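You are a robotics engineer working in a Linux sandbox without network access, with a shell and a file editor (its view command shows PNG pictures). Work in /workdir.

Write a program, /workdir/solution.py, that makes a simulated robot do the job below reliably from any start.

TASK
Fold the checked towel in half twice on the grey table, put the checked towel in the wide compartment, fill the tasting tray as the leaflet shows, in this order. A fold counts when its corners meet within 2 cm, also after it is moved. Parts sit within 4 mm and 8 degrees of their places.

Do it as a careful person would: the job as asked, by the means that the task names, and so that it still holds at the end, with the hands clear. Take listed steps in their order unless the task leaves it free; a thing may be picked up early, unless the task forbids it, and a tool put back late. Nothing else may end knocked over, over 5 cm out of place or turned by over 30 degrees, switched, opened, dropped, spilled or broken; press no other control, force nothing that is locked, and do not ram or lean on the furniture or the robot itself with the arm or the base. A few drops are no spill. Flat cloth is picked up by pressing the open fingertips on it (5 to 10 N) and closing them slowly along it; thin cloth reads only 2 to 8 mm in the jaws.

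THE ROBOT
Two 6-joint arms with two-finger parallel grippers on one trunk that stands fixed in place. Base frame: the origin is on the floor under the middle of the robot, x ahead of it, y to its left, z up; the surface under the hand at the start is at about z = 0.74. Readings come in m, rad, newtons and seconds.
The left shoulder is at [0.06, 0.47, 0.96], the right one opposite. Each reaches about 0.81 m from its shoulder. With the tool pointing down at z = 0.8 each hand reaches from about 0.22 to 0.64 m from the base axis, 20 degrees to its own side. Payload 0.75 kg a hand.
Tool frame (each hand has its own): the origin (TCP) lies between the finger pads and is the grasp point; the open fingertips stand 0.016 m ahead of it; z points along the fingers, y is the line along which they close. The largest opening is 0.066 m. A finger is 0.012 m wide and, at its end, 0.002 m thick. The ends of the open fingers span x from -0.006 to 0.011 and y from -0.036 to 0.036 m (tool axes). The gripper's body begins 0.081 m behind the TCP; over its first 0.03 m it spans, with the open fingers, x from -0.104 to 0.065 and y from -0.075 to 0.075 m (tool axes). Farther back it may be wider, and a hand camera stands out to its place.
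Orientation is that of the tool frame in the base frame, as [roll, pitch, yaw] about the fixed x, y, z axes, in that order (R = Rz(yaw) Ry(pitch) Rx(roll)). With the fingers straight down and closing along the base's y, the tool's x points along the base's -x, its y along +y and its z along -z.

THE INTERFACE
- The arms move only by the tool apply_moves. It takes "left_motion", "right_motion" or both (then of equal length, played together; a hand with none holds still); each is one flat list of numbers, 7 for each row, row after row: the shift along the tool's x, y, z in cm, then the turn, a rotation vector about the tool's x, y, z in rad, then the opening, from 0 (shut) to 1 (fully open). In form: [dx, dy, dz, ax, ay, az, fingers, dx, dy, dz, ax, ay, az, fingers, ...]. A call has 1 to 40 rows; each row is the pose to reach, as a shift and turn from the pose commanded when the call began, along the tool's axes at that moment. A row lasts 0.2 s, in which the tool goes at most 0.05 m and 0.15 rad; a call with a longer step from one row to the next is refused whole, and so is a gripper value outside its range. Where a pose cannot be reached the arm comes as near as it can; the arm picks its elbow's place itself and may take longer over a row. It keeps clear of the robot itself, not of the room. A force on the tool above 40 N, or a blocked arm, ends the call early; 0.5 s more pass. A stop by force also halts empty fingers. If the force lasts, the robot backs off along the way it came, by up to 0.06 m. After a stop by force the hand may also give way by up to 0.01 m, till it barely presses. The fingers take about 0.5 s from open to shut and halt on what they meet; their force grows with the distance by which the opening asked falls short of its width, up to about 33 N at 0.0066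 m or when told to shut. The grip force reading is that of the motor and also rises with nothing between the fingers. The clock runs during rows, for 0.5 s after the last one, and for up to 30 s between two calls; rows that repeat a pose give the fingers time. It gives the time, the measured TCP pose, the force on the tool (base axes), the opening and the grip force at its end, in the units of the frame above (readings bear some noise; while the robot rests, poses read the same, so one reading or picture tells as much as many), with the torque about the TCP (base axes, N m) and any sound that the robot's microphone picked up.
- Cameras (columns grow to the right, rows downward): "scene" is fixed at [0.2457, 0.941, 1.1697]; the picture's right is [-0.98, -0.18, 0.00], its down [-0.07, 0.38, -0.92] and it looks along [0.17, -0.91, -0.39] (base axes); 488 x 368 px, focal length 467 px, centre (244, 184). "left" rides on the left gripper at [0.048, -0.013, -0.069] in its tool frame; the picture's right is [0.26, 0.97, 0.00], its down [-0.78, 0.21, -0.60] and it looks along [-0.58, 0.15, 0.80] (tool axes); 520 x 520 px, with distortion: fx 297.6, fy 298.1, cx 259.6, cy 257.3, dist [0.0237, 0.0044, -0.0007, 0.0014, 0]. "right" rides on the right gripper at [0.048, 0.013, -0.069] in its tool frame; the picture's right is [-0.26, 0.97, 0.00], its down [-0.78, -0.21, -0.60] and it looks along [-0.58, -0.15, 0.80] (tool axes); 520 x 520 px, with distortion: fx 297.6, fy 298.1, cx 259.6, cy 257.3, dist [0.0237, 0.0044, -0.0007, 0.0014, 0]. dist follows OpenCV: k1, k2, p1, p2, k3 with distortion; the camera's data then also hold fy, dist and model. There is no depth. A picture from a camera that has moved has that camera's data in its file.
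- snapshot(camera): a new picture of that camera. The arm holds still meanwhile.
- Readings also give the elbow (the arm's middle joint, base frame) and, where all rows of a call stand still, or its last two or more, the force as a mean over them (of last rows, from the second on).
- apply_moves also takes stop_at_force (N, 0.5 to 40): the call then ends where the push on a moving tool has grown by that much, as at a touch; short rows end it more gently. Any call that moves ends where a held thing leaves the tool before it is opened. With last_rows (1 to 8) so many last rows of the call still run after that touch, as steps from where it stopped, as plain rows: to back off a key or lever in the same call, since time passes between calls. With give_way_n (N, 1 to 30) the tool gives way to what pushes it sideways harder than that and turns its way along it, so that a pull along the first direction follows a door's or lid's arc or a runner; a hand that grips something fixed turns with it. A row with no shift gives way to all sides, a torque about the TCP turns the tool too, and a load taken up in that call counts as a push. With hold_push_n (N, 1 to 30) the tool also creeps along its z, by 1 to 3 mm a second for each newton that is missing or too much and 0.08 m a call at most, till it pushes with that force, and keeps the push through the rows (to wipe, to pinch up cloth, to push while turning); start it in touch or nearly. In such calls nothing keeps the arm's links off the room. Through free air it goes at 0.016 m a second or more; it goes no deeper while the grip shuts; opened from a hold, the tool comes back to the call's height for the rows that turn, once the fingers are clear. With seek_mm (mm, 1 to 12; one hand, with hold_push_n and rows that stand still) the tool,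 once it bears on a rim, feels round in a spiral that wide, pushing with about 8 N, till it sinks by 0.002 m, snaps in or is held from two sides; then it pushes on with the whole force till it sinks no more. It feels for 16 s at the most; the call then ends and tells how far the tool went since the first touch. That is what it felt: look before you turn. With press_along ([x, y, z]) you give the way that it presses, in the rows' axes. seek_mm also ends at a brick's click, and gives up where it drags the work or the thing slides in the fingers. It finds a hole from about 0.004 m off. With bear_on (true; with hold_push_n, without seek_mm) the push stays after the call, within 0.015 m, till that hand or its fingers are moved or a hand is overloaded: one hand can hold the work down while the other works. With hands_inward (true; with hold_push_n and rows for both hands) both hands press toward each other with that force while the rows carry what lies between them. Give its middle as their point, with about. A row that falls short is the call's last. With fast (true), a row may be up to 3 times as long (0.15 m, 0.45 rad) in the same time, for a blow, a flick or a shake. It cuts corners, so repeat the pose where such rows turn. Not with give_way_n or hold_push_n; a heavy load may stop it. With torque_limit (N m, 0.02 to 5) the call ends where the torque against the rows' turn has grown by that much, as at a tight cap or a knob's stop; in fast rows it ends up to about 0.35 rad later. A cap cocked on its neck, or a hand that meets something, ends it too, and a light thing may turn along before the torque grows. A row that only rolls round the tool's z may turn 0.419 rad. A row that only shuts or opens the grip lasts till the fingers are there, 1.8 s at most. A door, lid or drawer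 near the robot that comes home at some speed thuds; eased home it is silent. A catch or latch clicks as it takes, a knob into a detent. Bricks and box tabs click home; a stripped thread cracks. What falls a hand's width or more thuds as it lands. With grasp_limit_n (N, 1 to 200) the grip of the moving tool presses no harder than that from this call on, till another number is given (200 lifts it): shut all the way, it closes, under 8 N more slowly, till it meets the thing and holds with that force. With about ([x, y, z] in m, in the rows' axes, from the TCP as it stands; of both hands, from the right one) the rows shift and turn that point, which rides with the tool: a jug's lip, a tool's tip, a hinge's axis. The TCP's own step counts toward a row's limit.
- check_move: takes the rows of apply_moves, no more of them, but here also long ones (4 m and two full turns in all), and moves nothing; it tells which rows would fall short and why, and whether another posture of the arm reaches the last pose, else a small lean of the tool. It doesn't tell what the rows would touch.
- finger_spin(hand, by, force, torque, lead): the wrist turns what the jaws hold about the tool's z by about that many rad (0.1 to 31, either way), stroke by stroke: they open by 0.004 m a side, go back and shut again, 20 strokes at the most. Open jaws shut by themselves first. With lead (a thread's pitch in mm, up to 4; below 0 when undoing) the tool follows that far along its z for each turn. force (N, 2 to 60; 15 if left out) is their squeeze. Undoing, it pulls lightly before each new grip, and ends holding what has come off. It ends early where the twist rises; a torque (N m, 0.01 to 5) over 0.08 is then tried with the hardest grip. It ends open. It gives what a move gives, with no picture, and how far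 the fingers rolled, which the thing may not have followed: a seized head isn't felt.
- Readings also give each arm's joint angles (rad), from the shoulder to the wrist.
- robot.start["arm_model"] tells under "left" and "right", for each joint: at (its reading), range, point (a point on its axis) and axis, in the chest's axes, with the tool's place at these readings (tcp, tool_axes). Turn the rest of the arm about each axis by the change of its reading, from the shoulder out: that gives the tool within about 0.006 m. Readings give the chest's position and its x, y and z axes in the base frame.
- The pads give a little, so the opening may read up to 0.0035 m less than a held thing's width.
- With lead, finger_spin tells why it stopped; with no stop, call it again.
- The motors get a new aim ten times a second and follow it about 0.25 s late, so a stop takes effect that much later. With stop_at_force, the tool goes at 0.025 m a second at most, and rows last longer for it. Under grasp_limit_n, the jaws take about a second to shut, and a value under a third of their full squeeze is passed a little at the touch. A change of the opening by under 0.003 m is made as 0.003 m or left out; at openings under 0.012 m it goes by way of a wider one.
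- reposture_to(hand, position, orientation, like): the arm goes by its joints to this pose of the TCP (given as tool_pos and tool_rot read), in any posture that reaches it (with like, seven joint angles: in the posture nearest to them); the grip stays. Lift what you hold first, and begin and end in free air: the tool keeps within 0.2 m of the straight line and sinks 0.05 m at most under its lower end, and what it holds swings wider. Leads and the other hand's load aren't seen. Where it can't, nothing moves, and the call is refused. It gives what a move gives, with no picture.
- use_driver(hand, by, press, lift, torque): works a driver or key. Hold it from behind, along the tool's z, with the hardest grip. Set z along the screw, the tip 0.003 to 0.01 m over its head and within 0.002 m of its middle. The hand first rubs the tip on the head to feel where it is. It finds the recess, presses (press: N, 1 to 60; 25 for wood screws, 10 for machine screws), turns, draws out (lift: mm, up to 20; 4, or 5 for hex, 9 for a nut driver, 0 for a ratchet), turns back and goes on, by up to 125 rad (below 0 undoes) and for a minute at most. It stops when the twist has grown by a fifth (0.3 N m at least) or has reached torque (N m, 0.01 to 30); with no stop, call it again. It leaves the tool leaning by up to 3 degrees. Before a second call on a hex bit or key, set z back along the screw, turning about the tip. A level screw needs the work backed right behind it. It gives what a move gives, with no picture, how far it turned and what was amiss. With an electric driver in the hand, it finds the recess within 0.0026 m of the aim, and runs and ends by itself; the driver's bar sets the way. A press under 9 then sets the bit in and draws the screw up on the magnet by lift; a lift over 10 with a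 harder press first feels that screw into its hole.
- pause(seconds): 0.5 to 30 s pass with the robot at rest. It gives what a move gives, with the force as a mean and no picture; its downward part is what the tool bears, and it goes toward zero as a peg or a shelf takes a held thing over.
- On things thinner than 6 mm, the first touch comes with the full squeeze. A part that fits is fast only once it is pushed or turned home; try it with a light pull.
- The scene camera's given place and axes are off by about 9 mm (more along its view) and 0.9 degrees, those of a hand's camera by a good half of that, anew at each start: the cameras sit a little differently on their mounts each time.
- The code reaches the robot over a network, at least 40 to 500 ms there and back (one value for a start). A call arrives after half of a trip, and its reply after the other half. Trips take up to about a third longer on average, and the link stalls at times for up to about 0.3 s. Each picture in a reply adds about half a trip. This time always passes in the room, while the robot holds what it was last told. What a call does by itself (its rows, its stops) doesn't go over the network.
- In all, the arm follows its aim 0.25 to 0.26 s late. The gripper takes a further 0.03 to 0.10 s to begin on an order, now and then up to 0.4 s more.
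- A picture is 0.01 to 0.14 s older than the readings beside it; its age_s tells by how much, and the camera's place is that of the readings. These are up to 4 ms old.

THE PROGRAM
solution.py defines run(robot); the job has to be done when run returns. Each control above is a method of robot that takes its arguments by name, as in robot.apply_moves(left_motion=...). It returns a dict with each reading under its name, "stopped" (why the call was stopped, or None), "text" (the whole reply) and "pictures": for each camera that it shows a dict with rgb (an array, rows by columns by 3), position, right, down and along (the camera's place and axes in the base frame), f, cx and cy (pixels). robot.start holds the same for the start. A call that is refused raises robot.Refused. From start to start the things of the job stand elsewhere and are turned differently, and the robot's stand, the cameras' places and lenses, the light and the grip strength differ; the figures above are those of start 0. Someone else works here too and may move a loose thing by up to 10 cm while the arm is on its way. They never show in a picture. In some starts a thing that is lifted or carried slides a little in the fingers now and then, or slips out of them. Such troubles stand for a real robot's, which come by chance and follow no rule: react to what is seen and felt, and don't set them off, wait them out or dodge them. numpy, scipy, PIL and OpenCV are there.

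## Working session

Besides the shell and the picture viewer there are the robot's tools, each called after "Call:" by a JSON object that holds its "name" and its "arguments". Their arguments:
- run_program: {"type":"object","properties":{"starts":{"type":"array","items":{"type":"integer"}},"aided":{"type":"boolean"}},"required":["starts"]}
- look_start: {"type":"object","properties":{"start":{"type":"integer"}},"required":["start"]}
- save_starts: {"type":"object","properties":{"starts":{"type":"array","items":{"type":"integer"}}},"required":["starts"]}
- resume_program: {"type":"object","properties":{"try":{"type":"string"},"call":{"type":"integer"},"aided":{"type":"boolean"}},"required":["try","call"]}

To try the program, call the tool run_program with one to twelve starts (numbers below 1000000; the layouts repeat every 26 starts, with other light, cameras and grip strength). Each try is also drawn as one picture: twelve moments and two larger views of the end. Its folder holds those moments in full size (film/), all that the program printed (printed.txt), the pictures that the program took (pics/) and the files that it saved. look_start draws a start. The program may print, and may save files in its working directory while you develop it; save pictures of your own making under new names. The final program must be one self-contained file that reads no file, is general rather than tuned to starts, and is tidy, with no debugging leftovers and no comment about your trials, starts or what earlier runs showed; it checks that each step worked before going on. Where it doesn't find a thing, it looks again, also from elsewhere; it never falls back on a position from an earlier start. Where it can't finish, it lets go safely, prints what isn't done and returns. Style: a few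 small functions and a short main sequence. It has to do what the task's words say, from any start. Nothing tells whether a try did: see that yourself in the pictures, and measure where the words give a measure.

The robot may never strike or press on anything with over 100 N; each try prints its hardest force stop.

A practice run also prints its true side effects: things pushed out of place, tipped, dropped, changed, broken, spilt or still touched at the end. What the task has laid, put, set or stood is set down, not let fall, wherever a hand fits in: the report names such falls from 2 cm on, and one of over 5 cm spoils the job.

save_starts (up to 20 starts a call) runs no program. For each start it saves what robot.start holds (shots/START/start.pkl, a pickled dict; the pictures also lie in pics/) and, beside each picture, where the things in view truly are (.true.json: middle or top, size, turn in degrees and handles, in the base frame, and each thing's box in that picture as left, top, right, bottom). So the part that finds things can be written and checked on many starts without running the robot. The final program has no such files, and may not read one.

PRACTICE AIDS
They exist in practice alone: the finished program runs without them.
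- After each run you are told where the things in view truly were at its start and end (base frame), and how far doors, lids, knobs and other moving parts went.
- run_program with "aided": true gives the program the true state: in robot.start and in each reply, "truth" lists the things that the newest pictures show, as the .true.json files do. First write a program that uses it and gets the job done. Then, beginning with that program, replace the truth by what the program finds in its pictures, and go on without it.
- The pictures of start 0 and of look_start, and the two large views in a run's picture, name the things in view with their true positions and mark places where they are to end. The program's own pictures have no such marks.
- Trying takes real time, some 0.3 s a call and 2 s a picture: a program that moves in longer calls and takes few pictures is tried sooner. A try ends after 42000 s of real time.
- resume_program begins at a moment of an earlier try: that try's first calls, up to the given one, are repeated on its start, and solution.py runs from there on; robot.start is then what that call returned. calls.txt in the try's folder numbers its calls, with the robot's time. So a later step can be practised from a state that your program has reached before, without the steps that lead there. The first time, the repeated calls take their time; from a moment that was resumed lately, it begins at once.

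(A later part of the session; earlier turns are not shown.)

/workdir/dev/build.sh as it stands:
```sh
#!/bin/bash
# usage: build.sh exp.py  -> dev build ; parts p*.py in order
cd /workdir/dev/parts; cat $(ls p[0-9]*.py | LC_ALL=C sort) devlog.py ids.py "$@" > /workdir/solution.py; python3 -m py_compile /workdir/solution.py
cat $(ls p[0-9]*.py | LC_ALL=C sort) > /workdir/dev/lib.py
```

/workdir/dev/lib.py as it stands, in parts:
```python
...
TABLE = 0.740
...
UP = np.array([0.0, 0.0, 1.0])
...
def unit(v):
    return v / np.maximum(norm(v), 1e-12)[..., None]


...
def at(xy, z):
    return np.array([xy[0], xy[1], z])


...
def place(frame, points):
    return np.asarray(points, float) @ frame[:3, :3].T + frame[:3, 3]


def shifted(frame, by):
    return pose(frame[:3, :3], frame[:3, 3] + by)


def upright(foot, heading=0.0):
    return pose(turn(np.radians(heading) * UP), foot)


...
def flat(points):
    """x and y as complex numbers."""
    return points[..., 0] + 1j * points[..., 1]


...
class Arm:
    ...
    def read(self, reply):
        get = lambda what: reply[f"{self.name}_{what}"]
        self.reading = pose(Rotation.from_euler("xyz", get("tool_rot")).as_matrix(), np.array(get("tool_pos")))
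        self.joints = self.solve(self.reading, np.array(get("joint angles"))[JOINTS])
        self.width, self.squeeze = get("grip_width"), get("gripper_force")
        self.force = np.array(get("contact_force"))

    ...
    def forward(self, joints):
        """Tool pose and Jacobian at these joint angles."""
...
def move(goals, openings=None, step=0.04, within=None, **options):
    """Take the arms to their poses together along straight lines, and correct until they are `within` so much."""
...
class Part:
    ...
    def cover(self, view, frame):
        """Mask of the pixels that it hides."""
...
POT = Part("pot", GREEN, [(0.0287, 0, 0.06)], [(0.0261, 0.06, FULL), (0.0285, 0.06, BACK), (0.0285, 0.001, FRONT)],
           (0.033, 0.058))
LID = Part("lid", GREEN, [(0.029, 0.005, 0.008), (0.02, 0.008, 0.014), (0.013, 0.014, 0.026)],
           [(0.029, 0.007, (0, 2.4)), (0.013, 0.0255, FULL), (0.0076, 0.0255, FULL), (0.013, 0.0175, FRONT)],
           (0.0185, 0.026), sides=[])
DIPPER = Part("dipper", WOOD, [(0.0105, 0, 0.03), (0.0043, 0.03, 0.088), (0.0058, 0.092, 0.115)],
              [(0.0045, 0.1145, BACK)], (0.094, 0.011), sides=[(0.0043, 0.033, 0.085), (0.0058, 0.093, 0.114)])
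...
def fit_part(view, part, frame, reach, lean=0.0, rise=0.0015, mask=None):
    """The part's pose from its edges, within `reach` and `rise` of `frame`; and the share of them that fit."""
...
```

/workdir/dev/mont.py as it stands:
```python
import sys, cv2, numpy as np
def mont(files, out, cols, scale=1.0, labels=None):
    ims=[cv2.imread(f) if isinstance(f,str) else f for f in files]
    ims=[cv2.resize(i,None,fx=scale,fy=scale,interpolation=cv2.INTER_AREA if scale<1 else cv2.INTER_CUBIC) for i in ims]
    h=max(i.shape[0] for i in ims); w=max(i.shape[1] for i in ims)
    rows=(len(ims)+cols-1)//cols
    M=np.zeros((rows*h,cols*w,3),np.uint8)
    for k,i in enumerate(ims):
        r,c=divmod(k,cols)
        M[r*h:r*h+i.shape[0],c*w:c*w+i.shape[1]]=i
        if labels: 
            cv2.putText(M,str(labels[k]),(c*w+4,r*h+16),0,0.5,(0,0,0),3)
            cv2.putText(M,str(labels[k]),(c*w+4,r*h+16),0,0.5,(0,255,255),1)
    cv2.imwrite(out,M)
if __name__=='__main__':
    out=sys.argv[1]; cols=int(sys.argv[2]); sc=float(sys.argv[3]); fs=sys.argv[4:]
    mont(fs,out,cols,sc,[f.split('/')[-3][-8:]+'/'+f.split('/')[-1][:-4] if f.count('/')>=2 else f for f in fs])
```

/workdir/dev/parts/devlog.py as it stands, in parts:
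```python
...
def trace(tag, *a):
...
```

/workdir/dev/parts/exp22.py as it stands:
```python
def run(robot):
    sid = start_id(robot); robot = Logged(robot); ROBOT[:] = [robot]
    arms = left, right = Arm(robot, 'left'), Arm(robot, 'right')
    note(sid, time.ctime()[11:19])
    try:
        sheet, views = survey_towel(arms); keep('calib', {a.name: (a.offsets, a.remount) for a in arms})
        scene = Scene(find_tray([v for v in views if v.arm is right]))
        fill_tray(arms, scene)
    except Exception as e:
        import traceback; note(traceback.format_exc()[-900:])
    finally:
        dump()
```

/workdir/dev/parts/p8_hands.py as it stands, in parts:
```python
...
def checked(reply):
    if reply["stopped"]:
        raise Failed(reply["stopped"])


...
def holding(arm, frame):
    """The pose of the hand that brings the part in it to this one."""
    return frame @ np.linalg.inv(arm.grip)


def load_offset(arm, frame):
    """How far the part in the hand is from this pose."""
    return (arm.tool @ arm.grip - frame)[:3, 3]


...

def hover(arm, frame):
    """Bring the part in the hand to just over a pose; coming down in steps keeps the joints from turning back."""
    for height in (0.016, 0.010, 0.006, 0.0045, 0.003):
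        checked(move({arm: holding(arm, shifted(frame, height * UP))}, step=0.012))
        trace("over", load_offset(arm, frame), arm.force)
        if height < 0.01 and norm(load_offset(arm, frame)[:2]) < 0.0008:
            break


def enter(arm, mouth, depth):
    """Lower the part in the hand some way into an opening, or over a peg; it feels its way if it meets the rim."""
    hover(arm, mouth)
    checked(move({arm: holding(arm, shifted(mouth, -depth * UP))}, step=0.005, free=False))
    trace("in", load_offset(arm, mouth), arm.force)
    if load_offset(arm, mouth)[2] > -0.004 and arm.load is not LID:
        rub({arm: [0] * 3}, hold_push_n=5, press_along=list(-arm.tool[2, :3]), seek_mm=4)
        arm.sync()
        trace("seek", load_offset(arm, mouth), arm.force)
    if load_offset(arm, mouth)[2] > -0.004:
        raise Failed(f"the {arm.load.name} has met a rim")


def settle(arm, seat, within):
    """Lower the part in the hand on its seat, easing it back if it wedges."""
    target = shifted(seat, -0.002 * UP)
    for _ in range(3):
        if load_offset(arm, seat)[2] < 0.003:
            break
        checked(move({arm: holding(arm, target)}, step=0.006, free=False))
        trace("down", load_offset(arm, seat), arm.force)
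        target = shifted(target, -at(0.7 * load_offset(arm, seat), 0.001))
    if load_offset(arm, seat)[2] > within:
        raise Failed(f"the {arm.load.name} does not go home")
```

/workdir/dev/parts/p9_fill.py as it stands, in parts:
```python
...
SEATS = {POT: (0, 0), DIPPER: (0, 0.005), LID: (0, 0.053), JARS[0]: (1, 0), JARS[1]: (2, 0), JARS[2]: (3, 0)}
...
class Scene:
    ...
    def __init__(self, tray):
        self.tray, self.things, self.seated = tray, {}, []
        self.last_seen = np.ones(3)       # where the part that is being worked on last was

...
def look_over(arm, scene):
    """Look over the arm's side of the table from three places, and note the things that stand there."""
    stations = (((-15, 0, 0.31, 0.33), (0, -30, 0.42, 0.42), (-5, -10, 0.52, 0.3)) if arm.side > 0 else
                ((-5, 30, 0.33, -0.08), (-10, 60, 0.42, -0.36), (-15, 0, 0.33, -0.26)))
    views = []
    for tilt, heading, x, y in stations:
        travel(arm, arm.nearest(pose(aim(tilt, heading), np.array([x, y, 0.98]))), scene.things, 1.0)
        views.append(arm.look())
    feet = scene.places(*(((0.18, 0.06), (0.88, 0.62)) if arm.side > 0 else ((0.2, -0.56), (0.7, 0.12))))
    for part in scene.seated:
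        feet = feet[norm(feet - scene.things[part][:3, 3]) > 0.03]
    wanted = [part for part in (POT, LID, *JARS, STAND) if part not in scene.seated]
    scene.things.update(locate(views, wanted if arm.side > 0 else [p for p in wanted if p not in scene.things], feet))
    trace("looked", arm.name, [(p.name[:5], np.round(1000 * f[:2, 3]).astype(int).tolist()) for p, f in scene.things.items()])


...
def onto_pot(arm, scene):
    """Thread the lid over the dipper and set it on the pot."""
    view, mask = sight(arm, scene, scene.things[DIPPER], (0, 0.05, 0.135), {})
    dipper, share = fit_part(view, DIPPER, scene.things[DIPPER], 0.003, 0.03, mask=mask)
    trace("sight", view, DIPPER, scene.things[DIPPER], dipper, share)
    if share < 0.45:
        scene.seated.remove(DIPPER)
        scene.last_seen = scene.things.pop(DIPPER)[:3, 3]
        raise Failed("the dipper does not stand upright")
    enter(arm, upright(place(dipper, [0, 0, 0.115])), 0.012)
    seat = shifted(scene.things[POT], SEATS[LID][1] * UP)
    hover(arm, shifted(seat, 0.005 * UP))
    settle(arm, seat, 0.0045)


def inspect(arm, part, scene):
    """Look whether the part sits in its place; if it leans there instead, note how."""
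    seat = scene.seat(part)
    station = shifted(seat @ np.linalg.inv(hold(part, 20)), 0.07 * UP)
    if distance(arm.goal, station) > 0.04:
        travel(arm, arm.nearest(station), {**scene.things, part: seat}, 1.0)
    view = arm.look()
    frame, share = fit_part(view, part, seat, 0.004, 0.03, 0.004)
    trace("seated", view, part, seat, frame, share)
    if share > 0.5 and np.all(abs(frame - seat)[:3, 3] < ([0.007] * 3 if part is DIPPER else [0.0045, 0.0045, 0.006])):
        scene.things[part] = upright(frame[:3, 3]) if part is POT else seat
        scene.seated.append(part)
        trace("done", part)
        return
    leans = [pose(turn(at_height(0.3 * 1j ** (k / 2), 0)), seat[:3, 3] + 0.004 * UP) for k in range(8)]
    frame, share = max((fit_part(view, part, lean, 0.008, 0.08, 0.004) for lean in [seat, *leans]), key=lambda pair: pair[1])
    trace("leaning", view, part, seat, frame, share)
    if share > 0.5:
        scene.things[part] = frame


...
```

```bash
cd /workdir/dev/parts; python3 - <<'E'
s=open('p8_hands.py').read()
a=s.index('def hover(')
s=s[:a]+'''def aimed(arm, frame, height):
    """The hand's pose for the part at this height over a pose; a little short, as a sinking hand tips forward."""
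    return holding(arm, shifted(frame, height * UP + 0.001 * unit(at(arm.points[1] - frame[:3, 3], 0))))


def hover(arm, frame):
    """Bring the part in the hand to just over a pose; coming down in steps keeps the joints from turning back."""
    for height in (0.016, 0.010, 0.006, 0.0045, 0.003):
        checked(move({arm: aimed(arm, frame, height)}, step=0.012))
        trace("over", load_offset(arm, frame), arm.force)
        if height < 0.01 and abs(flat((arm.tool - arm.goal)[:3, 3])) < 0.0008:
            break


'''+s[s.index('def enter('):].replace("holding(arm, shifted(mouth, -depth * UP))","aimed(arm, mouth, -depth)").replace('''    target = shifted(seat, -0.002 * UP)
''','''    target = seat
''').replace("move({arm: holding(arm, target)}","move({arm: aimed(arm, target, -0.002)}")
open('p8_hands.py','w').write(s)
s=open('p9_fill.py').read()
s=s.replace('''    enter(arm, upright(place(dipper, [0, 0, 0.115])), 0.012)
    seat = shifted(scene.things[POT], SEATS[LID][1] * UP)
''','''    pot, share = fit_part(view, POT, scene.things[POT], 0.003, mask=mask & ~DIPPER.cover(view, dipper))
    seat = upright((pot if share > 0.45 else scene.things[POT])[:3, 3] + SEATS[LID][1] * UP)
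    enter(arm, upright(place(dipper, [0, 0, 0.115])), 0.012)
''')
s=s.replace("scene.things[part] = upright(frame[:3, 3]) if part is POT else seat","scene.things[part] = seat")
s=s.replace("self.last_seen = np.ones(3)       # where","self.last_seen = np.array([0.35, 0.5, TABLE])       # where")
s=s.replace('''    """Look over the arm's side of the table from three places, and note the things that stand there."""
    stations = (((-15, 0, 0.31, 0.33), (0, -30, 0.42, 0.42), (-5, -10, 0.52, 0.3)) if arm.side > 0 else
                ((-5, 30, 0.33, -0.08), (-10, 60, 0.42, -0.36), (-15, 0, 0.33, -0.26)))
    views = []
    for tilt, heading, x, y in stations:
''','''    """Look over the arm's side of the table from several places, and note the things that stand there."""
    stations = (((-15, 0, 0.31, 0.33), (0, -30, 0.42, 0.42), (-5, -10, 0.52, 0.3)) if arm.side > 0 else
                ((-5, 30, 0.33, -0.08), (-10, 60, 0.42, -0.36), (-15, 0, 0.33, -0.26)))
    x, y, _ = scene.last_seen
    views = []
    for tilt, heading, x, y in [(-20, 0, np.clip(x - 0.06, 0.28, 0.5), y)] * int(y * arm.side > 0) + list(stations):
''')
open('p9_fill.py','w').write(s)
E
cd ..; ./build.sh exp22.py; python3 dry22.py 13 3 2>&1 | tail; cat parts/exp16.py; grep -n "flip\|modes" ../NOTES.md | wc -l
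```

```text
    ~~~~~~~^^^^^^^^^^^^^^^^^^^^^^^^^^^^^^^^^^^^^^^^^^^^^^^^^^^^^^^^^^^^^^^^^^^^^^^^^
  File "/workdir/solution.py", line 1322, in advance
    {DIPPER: into_pot, LID: onto_pot}.get(part, into_hole)(right, scene)
    ~~~~~~~~~~~~~~~~~~~~~~~~~~~~~~~~~~~~~~~~~~~~~~~~~~~~~~^^^^^^^^^^^^^^
  File "/workdir/solution.py", line 1275, in onto_pot
    pot, share = fit_part(view, POT, scene.things[POT], 0.003, mask=mask & ~DIPPER.cover(view, dipper))
                                                                    ~~~~~^~~~~~~~~~~~~~~~~~~~~~~~~~~~~
TypeError: unsupported operand type(s) for &: 'NoneType' and 'bool'

3 142 3 pot 15/0 dip 65/30 lid 15/0 [114.  19. 148.]
PROF = {'A': ((.004,.004),15), 'B': ((.003,.005),15), 'C': ((.003,.0065),20), 'D': ((.003,.008),25), 'E': ((.0035,.0055),18), 'F': ((.002,.0065),20)}
#  profiles, inset, transfer (overlap, high, opening, cap)
VARS = {0:('ABC',.086,(.026,.006,.75,22)), 1:('BCD',.086,(.031,.005,.8,22)), 2:('CDE',.086,(.026,.0075,.75,28)), 4:('DEF',.086,(.031,.007,.8,15)),
        7:('EFA',.086,(.026,.005,.75,15)), 8:('FAB',.086,(.021,.006,.7,22)), 10:('FDB',.091,(.026,.006,.75,22)), 11:('AEC',.091,(.031,.005,.8,22)),
        12:('BFD',.091,(.026,.0075,.75,28)), 16:('CAE',.091,(.031,.007,.8,15)), 3:('DBF',.091,(.026,.005,.75,15)), 9:('ECA',.091,(.021,.006,.7,22))}
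UPRIGHT = np.array([[1, 0, 0], [0, 0, -1], [0, 1, 0.]])
def gripped(view, R, inset):
    r = find_checks([view], inset+.04j, 1, (-inset+.04-.045j, -inset-.04-.10j), -.043-.007j, 0, .024, 6, pose(UPRIGHT, R.tip))
    return (r[0]-inset*r[1]).imag, r[2]
deg = lambda w: float(np.degrees(np.angle(w)))
def seen(robot, tag, r, k, gauge):
    e = r[0] - gauge - flat(corners(robot))[k]; note('  see', tag, np.round(1000*e), round(deg(r[1])), round(float(r[2]), 2)); return r
def least_tilt(R, spot, heading, z=.755):
    return next(t for t in range(0, 42, 3) if t > 38 or R.reaches(pose(aim(t, heading), xyz(spot, z), TIP)))
def flip(robot, arms, gauge, tray, x0, y, views, profiles, inset):
    L, R = arms; c1 = x0+.147+y-.2j; yE = max(tray.imag+.148+.222, .0); lean = 15j
    for k, name in enumerate(profiles + 'EB'):
        c1, way, q = seen(robot, 'right', find_checks(views, c1, 1, (0, -.145+.15j), -.043+.007j, .746, .04), 1, gauge)
        end = c1 - inset*way; high, cap = PROF[name]
        plan = edge_path(end, -1j*way, 0, deg(way), .051, high, .95, cap)
        move({R: shifted(plan[0][0], .04*UP), L: L.nearest(gaze(xyz(end.real+.015+(yE-.07)*1j, .775), .28, 35, -80))}, {L: 1, R: .95})
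        goals = pinch(robot, {R: plan}, 5)
        goals = {R: shifted(goals[R], at(R.tip - place(goals[R], TIP), 0))}
        mid = flat(place(goals[R], TIP)); x = mid.real; yaw = -deg(way); back = -(cap-15)*1j*-1
        carry(goals, mid, [(mid+.02j, .03, 0, back/2), (mid+.06j, .09, 0, back+10j)], step=.02)
        v, q = gripped(L.look(), R, inset); R.look(); shot(robot, 'low'); keep('tip', R.tool); c = corners(robot)
        note('TRY', name, round(1000*v), round(float(q), 1), 'c0,c1', (1000*(c[:2]-R.tip+xyz(gauge, 0))).astype(int)[:, 1:].tolist())
        if k >= 2 and .024 < v < .041 and q > .7 or k == 4: break
        carry(goals, mid, [(mid+.02j, .03, 0), (mid-.012j, .012, 0), (mid-.012j, .005, 0)], step=.02)
        rub({R: np.linspace(0, .7, 6)[1:]}, {R: [shifted(R.goal, np.array([0, -.004*n, 0])) for n in range(1, 6)]})
        move({R: shifted(R.goal, .04*UP)}, step=.02); move({R: pose(aim(-12, 0), xyz(end+.04j-.02, .88))}, {R: 1}); views = [R.look()]; shot(robot, 'retry')
    carry(goals, mid, [(mid-.02j, .19, yaw, back), (x+(yE-.26)*1j, .19, yaw, back), (x+(yE-.20)*1j, .17, yaw, back+lean)], step=.02)
    view = L.look(); shot(robot, 'top')
    c2, way2, q = seen(robot, 'left', find_checks([view], x+inset+yE*1j, 1, (0, -.145-.13j), -.043-.043j, .746, .04), 2, gauge)
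    v2, q = gripped(view, R, inset); note('  high v', round(1000*v2), round(float(q), 1)); keep('tip', R.tool)
    v = v2 if q > .7 else v; off = (v if v < .052 else v-.05) + .018
    move({L: shifted(L.goal, np.array([0, .07, .02]))})
    yaw += deg(way2); goal = c2 + .003 - (inset + off*1j)*way2; lean += back
    carry(goals, mid, [(goal-.085j*way2, .095, yaw, lean), (goal-.026j*way2, .04, yaw, lean), (goal, .014, yaw, lean)], give=-1j)
    rub({R: [.2, .4, .6, .6]})
    play({R: R.line(R.nearest(shifted(R.goal, np.array([0, .03, .004]))), step=.008)})
    move({R: R.nearest(shifted(R.goal, np.array([0, -.003, .04])))}, step=.015)
    move({R: R.nearest(pose(aim(-12, 0), xyz(c2-.10j-.09, .90)))}, {R: 1}); vl, vr = L.look(), R.look(); shot(robot, 'fold2')
    move({L: L.nearest(gaze(xyz(tray+.15j+.04, .78), .56, 48, -80))})
    K, way, q = seen(robot, 'pack', find_checks([vr], c2, way2, (0, -.145-.18j), -.007-.007j, .751), 0, gauge)
    return ((K+c2)/2, way) if q > .4 else (c2, way2)
def twist(robot, R, gauge, K, way, to, by):
    centre = K + way*(-.072-.097j); first = 0 if by > 0 else 90; by -= deg(way)
    tilt = next(t for t in range(0, 40, 3) if t > 36 or R.reaches(pose(aim(t, first), xyz(centre+.02j, .78), TIP)) and R.reaches(pose(aim(t, first+by), xyz(to+.01j, .78), TIP)))
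    g = pose(aim(tilt, first), xyz(centre, TABLE+.007), TIP); move({R: shifted(g, .04*UP)}); move({R: g}, step=.006, free=False)
    down = [round(float(v), 3) for v in -g[2, :3]]
    rub({R: [1]*4}, hold_push_n=5, press_along=down)
    via = [pose(aim(tilt, first+by*t), xyz(centre+(to-centre)*t+.02j*np.sin(np.pi*t), TABLE+.007), TIP) for t in np.linspace(0, 1, 17)[1:]]
    rub({R: [1]*16}, {R: via}, hold_push_n=5, press_along=down); move({R: shifted(R.tool, .04*UP)}, step=.015)
    move({R: R.nearest(pose(aim(-12, 0), xyz(to-.02, .90)))}); v = R.look(); shot(robot, 'twisted')
    way *= np.exp(1j*np.radians(by))
    K = to - way*(-.072-.097j); r = seen(robot, 'pack', find_checks([v], K, way, (0, -.145-.18j), -.007-.007j, .751, .024, 15), 0, gauge)
    return r[:2] if r[2] > .4 else (K, way)
def transfer(robot, arms, gauge, tray, K, way, overlap, high, opening, cap):
    L, R = arms; home = tray-.041j
    K, way = twist(robot, R, gauge, K, way, tray.real + (tray.imag+.148+.125)*1j, 90)
    edge, out = K + way*(-.147-.092j), -way
    plan = edge_path(edge, out, 0, deg(out*1j), overlap, high, opening, cap)
    move({R: R.nearest(shifted(plan[0][0], .06*UP))}); R.look()
    goals = pinch(robot, {R: plan}, 5); mid = flat(place(goals[R], TIP)); shot(robot, 'pinched')
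    carry(goals, mid, [(mid+.025j, .04, 0)], step=.015); R.look(); shot(robot, 'peeled')
    yaw = deg(-1j/out); end = home - .07j
    carry(goals, mid, [(mid, .065, 0), (end+.05j, .065, yaw), (end, .03, yaw), (end, .022, yaw)], step=.015)
    letgo([R], .45); move({R: pose(aim(-15, 0), xyz(home-.05, .93))}, {R: 1}); v = R.look(); shot(robot, 'end')
def run(robot):
    sid = start_id(robot); robot = Logged(robot)
    arms = L, R = Arm(robot, 'left'), Arm(robot, 'right')
    if sid not in VARS: return print(time.ctime())
    v = VARS[sid]; note(sid, v, time.ctime()[11:19])
    try:
        gauge, x0, y, tray = fold1(robot, arms, 'B', (0, .0015), .8)
        move({a: a.nearest(pose(aim(-10, -30*a.side), xyz(x0+.05+y+a.side*.15j, .90))) for a in arms}, {L: 1, R: 1}); views = [L.look(), R.look()]
        K, way = flip(robot, arms, gauge, tray, x0, y, views, *v[:2])
        transfer(robot, arms, gauge, tray, K, way, *v[2])
    except (Failed, robot.Refused) as e:
        import traceback; note(traceback.format_exc()[-700:])
    finally:
        dump()
6
```

```bash
cd /workdir/dev; cat tagpics.py rep2.py; cat parts/exp11.py | head -60; for s in 0 1 2 4 7 8 10 11 12 16 3 9; do grep -E "^[0-9]|fold1|fold2|pinch" ../runs/014_start$s/out.txt | cut -c1-125 | head -7; done 2>/dev/null | head -70
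```

```text
"""tagpics.py RUN cols scale spec starts : spec = tag:cam[:box],...  last picture of that camera before the tag's scene shot"""
import sys,cv2,pickle,numpy as np
from mont import mont
run,cols,sc,spec=sys.argv[1],int(sys.argv[2]),float(sys.argv[3]),sys.argv[4]; ims=[];names=[]
for s in sys.argv[5:]:
    log=pickle.load(open(f'/workdir/runs/{run}_start{s}/log.pkl','rb'))
    for sp in spec.split(','):
        tag,cam,*box=sp.split(':'); last=None; got=None
        for e in log[1:]:
            if e[0]=='snapshot' and e[1]['camera'][0]==cam: last=e[2]['pictures'][e[1]['camera']]['rgb']
            if e[0]=='keep' and e[1]==tag and got is None: got=last
        i=np.zeros((520,520,3),np.uint8) if got is None else (got[::-1,::-1,::-1] if cam!='s' else got[...,::-1])
        if box: x,y,w=map(int,box[0].split('/')); i=i[y:y+w,x:x+w]
        ims.append(cv2.resize(i,(400,400),interpolation=cv2.INTER_AREA if i.shape[0]>400 else cv2.INTER_CUBIC)); names.append(f'{s} {tag}')
mont(ims,'/workdir/dev/m.png',cols,sc,names)
"""compact: per tag, corners relative to c2 (mm) and the largest gap"""
import sys,re,ast,numpy as np
run=sys.argv[1]
for s in sys.argv[2:]:
    out=[]
    for l in open(f'/workdir/runs/{run}_start{s}/out.txt').read().split('\n'):
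        l=l.replace('np.complex128','').replace('np.float64','').replace(', ',',')
        if '|' in l and 'gaps' in l:
            tag=l.split()[0]; c=np.array(ast.literal_eval(l.split('|')[1].strip())); d=lambda i,j:'%d,%d'%tuple((c[i]-c[j])[:2])
            if tag in('fold1','crease1','retry'): out.append(f'{tag} R {d(1,0)} L {d(2,3)};')
            elif tag=='top': out.append(f'top c2 {c[2][0]},{c[2][1]};')
            elif tag not in('down','pinched','twisted'):
                g=max(np.linalg.norm(c[i]-c[j]) for i in range(4) for j in range(4)); out.append(f'\n   {tag} [{g:.0f}] c0 {d(0,2)} c1 {d(1,2)} c3 {d(3,2)} @{c[2][0]},{c[2][1]} dz{np.ptp(c[:,2])};')
        elif l.startswith(' pinch'): out.append('w'+','.join(re.findall(r'\((0\.\d+),',l.split('->')[-1]))+';')
        elif l.startswith('  see'): out.append('see'+l[5:]+';') if 'right' not in l and 'left' not in l else None
        elif l.startswith(' stop'): out.append('STOP;') if 'held' not in l else None
        elif l.startswith(('gauge','  press','  at','  File','    ')): pass
        elif l: out.append(l.strip()[:110]+';')
    print(' '.join(out))
#      pre (inset, shut, lift), main (inset, opening, force), regrasp (overlap, roll, opening)
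G1, G2, G3 = (.04,8,.9), (.05,8,1), (.032,12,.8)
VARS = {0:(None,(.075,.8,20),G1), 1:(None,(.075,1,20),G2), 2:(None,(.06,.8,14),G3),
        4:(None,(.045,.8,12),G1), 7:(None,(.045,.9,18),G2), 3:(None,(.03,.8,10),G3),
        8:((.02,0,.05),(.072,.85,8),G1), 10:((.02,0,.08),(.072,1,8),G2), 9:((.03,0,.05),(.072,.85,12),G3),
        11:((.02,.3,0),(.072,.85,8),G1), 12:((.02,0,0),(.072,.85,12),G2), 16:((.02,.15,0),(.065,.85,8),G3)}
def upright(R, spot, heading):
    return next(t for t in range(0, 40, 3) if R.reaches(pose(aim(t, heading), xyz(spot+.005, TABLE+.06), TIP)))
def lay(R, goals, mid, end, yaw, floor, touch, lean=0):
    carry(goals, mid, [(end+touch+.025, .225, yaw, lean)], step=.02)
    carry(goals, mid, [(end+touch-.003, floor+.168, yaw, lean), (end+touch*.53, floor+.07, yaw, lean), (end, floor+.013, yaw, lean)])
def fold2(robot, arms, gauge, tray, pre, main):
    L, R = arms
    c = flat(corners(robot)) + gauge
    out = (c[2]+c[3]-c[0]-c[1])/1j; out /= abs(out); yaw = np.degrees(np.angle(out))
    at_ = lambda inset: c.mean() + (inset-.147)*out + .003j
    watch = L.nearest(gaze(xyz(at_(.08), .80), .33, 30, -60)); watch = shifted(watch, np.array([0, .05, 0]))
    if pre:
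        spot = at_(pre[0]); plans = {R: top_path(spot, upright(R, spot, yaw), yaw, .85, .003)}
        move({R: shifted(plans[R][0][0], .06*UP), L: watch}, {L: 1, R: 1})
        goals = pinch(robot, plans, 9, pre[1])
        if pre[2]: carry(goals, spot, [(spot, pre[2], 0)]); L.look(); carry(goals, spot, [(spot, .012, 0)])
        rub({R: np.linspace(R.opening, .5, 4)[1:]}) if pre[2] else None
        move({R: shifted(R.goal, .045*UP)}, step=.015); L.look(); shot(robot, 'ruck')
    mid = at_(main[0]); plans = {R: top_path(mid, upright(R, mid, yaw), yaw, main[1], .003)}
    move({R: shifted(plans[R][0][0], .055*UP), L: watch}, {L: 1, R: main[1]})
    goals = pinch(robot, plans, main[2])
    carry(goals, mid, [(mid, .06, 0)], give=-1j); L.look()
    carry(goals, mid, [(mid-.05j, .225, 0)], give=-1j, step=.016); L.look(); shot(robot, 'hang')
    end = max(tray.real-.14, .29) + (tray.imag+.148+.10+(main[0]-.075))*1j
    lay(R, goals, mid, end, 90-yaw, 0, .235); shot(robot, 'laid')
    letgo([R], .5); move({R: pose(aim(-10, 90), xyz(end+.08-.08j, .90))}, {R: 1}); R.look(); L.look(); shot(robot, 'fold2')
    return end
def transfer(robot, arms, gauge, tray, end, overlap, roll, opening):
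    L, R = arms
    home = tray-.041j; y = (np.array(robot.thing('checked towel')['centre'])[1]+gauge.imag)
    plans = {R: edge_path(flat(corners(robot)).mean().real+gauge.real-.193+1j*y, -1, 0, 90, overlap, roll, opening)}
    move({R: shifted(plans[R][0][0], .05*UP)}); R.look()
    goals = pinch(robot, plans, 6); mid = flat(place(goals[R], TIP))
    carry(goals, mid, [(mid+.02, .05, 0), (mid+.05, .15, 0, 12), (mid+.06, .245, 0, 12)], step=.015); L.look(); shot(robot, 'hang')
    carry(goals, mid, [(home+.10, .245, 0, 12)], step=.02)
    lay(R, goals, mid, home-.09, 0, .008, .205, 12); shot(robot, 'laid')
    letgo([R], .5); move({R: pose(aim(-10, 90), xyz(home-.08j, .92))}, {R: 1}); R.look(); shot(robot, 'end')
def run(robot):
    sid = start_id(robot); robot = Logged(robot)
    arms = L, R = Arm(robot, 'left'), Arm(robot, 'right')
    v = VARS[sid]; note(sid, v)
    try:
        gauge, x0, y, tray = fold1(robot, arms, 'B')
        move({a: a.nearest(pose(aim(-10, -45*a.side), xyz(x0+.03+y+a.side*.17j, .90))) for a in arms}, {L: 1, R: 1}); L.look(); R.look()
        if max(abs(np.diff(flat(corners(robot))))[[0, 2]]) > .04: return
        end = fold2(robot, arms, gauge, tray, *v[:2])
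        c = flat(corners(robot))
        if abs(c-c.mean()).max() < .04: transfer(robot, arms, gauge, tray, end, *v[2])
    except Failed as e:
        import traceback; note(traceback.format_exc()[-700:])
    finally:
        dump()
0 (None, (0.075, 0.8, 20), (0.04, 8, 0.9))
 pinch [([1, 0, 4], 9), ([1, 1, 2], 10)] -> [(0.0023, [1, 0, 4], 9), (0.0021, [0, 3, 2], 6)]
fold1 55.3 top 0.757 open 0.54 gaps [13, 8, 402, 402, 410, 394] | [[416, -198, 741], [426, -190, 744], [418, 212, 742], [415,
 pinch [([2, 5, 1], 20)] -> [(0.0032, [5, 7, 1], 17)]
fold2 92.1 top 0.775 open 0.27 gaps [16, 13, 23, 31, 34, 18] | [[490, -69, 741], [477, -76, 748], [462, -49, 741], [468, -61,
 pinch [([2, 2, 2], 8)] -> [(0.003, [1, 7, 6], 11)]
1 (None, (0.075, 1, 20), (0.05, 8, 1))
 pinch [([3, -1, 2], 10), ([1, 3, 1], 10)] -> [(0.0031, [5, -4, 2], 7), (0.004, [2, 4, 1], 9)]
fold1 68.6 top 0.764 open 0.52 gaps [22, 20, 402, 398, 417, 383] | [[412, -199, 741], [424, -180, 743], [396, 218, 741], [410
 pinch [([0, 5, 0], 22)] -> [(0.0022, [5, 7, -1], 18)]
fold2 111.9 top 0.782 open 0.21 gaps [127, 92, 121, 58, 78, 67] | [[430, -156, 741], [452, -30, 741], [467, -87, 741], [386, 
2 (None, (0.06, 0.8, 14), (0.032, 12, 0.8))
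 pinch [([3, -3, 1], 8), ([1, 0, 2], 12)] -> [(0.0019, [3, -5, 1], 0), (0.0019, [1, 3, 3], 0)]
 pinch [([1, 0, 1], 11), ([0, 2, 2], 12)] -> [(0.0022, [1, -2, 1], 0), (0.0027, [1, 3, 3], 0)]
fold1 91.3 top 0.756 open 0.54 gaps [13, 8, 402, 401, 409, 394] | [[388, -197, 741], [399, -189, 743], [416, 212, 742], [411,
 pinch [([1, 3, 0], 16)] -> [(0.0088, [3, 4, 0], 12)]
fold2 149.0 top 0.797 open 0.25 gaps [128, 91, 44, 12, 118, 103] | [[515, -176, 741], [459, -60, 744], [459, -72, 741], [472,
4 (None, (0.045, 0.8, 12), (0.04, 8, 0.9))
 pinch [([1, -1, 3], 11), ([1, 1, 3], 11)] -> [(0.002, [1, -3, 3], 1), (0.002, [1, 2, 3], 0)]
fold1 54.3 top 0.756 open 0.54 gaps [19, 9, 403, 403, 410, 396] | [[398, -201, 741], [416, -194, 743], [410, 209, 742], [404,
 pinch [([1, 2, 2], 13)] -> [(0.0083, [2, 5, 2], 10)]
fold2 103.6 top 0.786 open 0.26 gaps [67, 47, 35, 22, 81, 32] | [[495, -163, 741], [474, -99, 745], [453, -93, 741], [481, -1
7 (None, (0.045, 0.9, 18), (0.05, 8, 1))
 pinch [([1, -1, 0], 9), ([1, 2, 0], 8)] -> [(0.0021, [3, -1, 0], 5), (0.0021, [2, 4, 0], 6)]
fold1 59.6 top 0.756 open 0.53 gaps [13, 8, 403, 403, 410, 396] | [[409, -198, 741], [420, -191, 743], [419, 212, 742], [414,
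 pinch [([2, 6, 0], 22)] -> [(0.0096, [6, 8, 0], 17)]
fold2 101.3 top 0.793 open 0.3 gaps [89, 74, 41, 29, 116, 48] | [[508, -159, 742], [485, -72, 742], [464, -51, 741], [493, -1
8 ((0.02, 0, 0.05), (0.072, 0.85, 8), (0.04, 8, 0.9))
 pinch [([2, -1, 2], 10), ([1, 2, 2], 11)] -> [(0.0022, [4, -2, 2], 9), (0.0019, [0, 3, 2], 8)]
fold1 54.7 top 0.756 open 0.55 gaps [12, 10, 401, 403, 409, 395] | [[405, -198, 741], [416, -192, 743], [415, 211, 742], [409
 pinch [([0, 1, 1], 13)] -> [(0.0035, [2, 4, 1], 10)]
 pinch [([-2, 2, 0], 11)] -> [(0.0032, [0, 4, 0], 12)]
fold2 125.8 top 0.783 open 0.28 gaps [17, 65, 24, 49, 55, 16] | [[477, -91, 741], [461, -96, 745], [437, -53, 741], [465, -11
10 ((0.02, 0, 0.08), (0.072, 1, 8), (0.05, 8, 1))
 pinch [([2, -2, 4], 10), ([4, 4, 2], 10)] -> [(0.0021, [3, -4, 3], 10), (0.0021, [4, 7, 2], 7)]
fold1 51.0 top 0.756 open 0.53 gaps [12, 7, 402, 401, 408, 395] | [[401, -197, 741], [411, -190, 743], [411, 211, 742], [406,
 pinch [([1, 2, 0], 11)] -> [(0.0021, [3, 4, 0], 10)]
 pinch [([1, 4, 0], 13)] -> [(0.0033, [3, 5, 0], 10)]
fold2 115.5 top 0.772 open 0.28 gaps [20, 64, 40, 92, 105, 32] | [[455, -47, 741], [437, -37, 743], [356, -82, 741], [418, -6
11 ((0.02, 0.3, 0), (0.072, 0.85, 8), (0.04, 8, 0.9))
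 pinch [([3, -2, 2], 8), ([2, 3, 2], 10)] -> [(0.0022, [4, -4, 2], 7), (0.0019, [2, 4, 2], 8)]
fold1 54.0 top 0.756 open 0.53 gaps [12, 7, 402, 400, 409, 393] | [[405, -196, 741], [414, -187, 743], [411, 213, 743], [411,
 pinch [([2, 4, 0], 12)] -> [(0.0192, [4, 3, 0], 10)]
 pinch [([3, 5, 1], 13)] -> [(0.0032, [4, 6, 0], 9)]
fold2 111.5 top 0.778 open 0.26 gaps [24, 19, 30, 32, 37, 39] | [[477, -37, 741], [456, -24, 741], [444, -54, 741], [461, -63
 pinch [([2, 1, 1], 8)] -> [(0.0035, [-5, 4, 3], 10)]
12 ((0.02, 0, 0), (0.072, 0.85, 12), (0.05, 8, 1))
 pinch [([3, -1, 3], 12), ([0, 0, 1], 8)] -> [(0.0021, [4, -1, 3], 7), (0.0021, [0, 2, 1], 9)]
fold1 54.4 top 0.756 open 0.53 gaps [17, 6, 403, 397, 409, 391] | [[405, -200, 741], [418, -188, 743], [410, 209, 741], [413,
 pinch [([2, 1, 1], 12)] -> [(0.0076, [4, 4, 1], 11)]
 pinch [([2, 4, 1], 14)] -> [(0.0076, [5, 6, 1], 12)]
fold2 110.1 top 0.771 open 0.27 gaps [30, 34, 16, 16, 45, 23] | [[464, -46, 742], [439, -28, 745], [424, -24, 741], [448, -49
 pinch [([-1, 0, 5], 3)] -> [(0.0071, [-7, 0, 7], 9)]
16 ((0.02, 0.15, 0), (0.065, 0.85, 8), (0.032, 12, 0.8))
 pinch [([-1, 1, 2], 10), ([1, 1, 3], 10)] -> [(0.0021, [1, -1, 2], 1), (0.0021, [3, 3, 3], 2)]
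fold1 58.4 top 0.756 open 0.53 gaps [12, 7, 403, 403, 410, 396] | [[410, -196, 741], [420, -189, 741], [411, 214, 742], [409,
 pinch [([4, 0, 3], 12)] -> [(0.0045, [6, 3, 3], 0)]
 pinch [([0, 3, 3], 11)] -> [(0.0033, [2, 5, 3], 10)]
fold2 123.5 top 0.773 open 0.29 gaps [33, 27, 42, 36, 39, 57] | [[469, -54, 741], [442, -34, 741], [432, -69, 741], [448, -91
 pinch [([0, 1, 18], 9)] -> [(0.0411, [-27, 1, 24], 11)]
3 (None, (0.03, 0.8, 10), (0.032, 12, 0.8))
 pinch [([1, -2, 1], 10), ([2, 2, 3], 10)] -> [(0.0022, [2, -3, 1], 7), (0.0023, [4, 6, 3], 8)]
fold1 65.2 top 0.756 open 0.54 gaps [13, 9, 401, 402, 409, 394] | [[429, -195, 741], [440, -188, 743], [432, 214, 742], [428,
 pinch [([0, 2, 1], 12)] -> [(0.0032, [0, 5, 2], 2)]
fold2 109.3 top 0.788 open 0.27 gaps [31, 18, 33, 69, 46, 51] | [[529, -98, 741], [519, -128, 745], [499, -62, 741], [501, -8
 pinch [([1, -1, 2], 10)] -> [(0.0047, [-2, 5, 5], 9)]
9 ((0.03, 0, 0.05), (0.072, 0.85, 12), (0.032, 12, 0.8))
 pinch [([3, -2, 2], 10), ([2, 1, 3], 11)] -> [(0.002, [3, -4, 2], 0), (0.0017, [2, 2, 4], 1)]
fold1 69.8 top 0.756 open 0.55 gaps [19, 11, 401, 403, 411, 393] | [[418, -197, 741], [436, -189, 742], [437, 214, 742], [432
 pinch [([0, 1, 1], 12)] -> [(0.0078, [2, 2, 1], 10)]
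```

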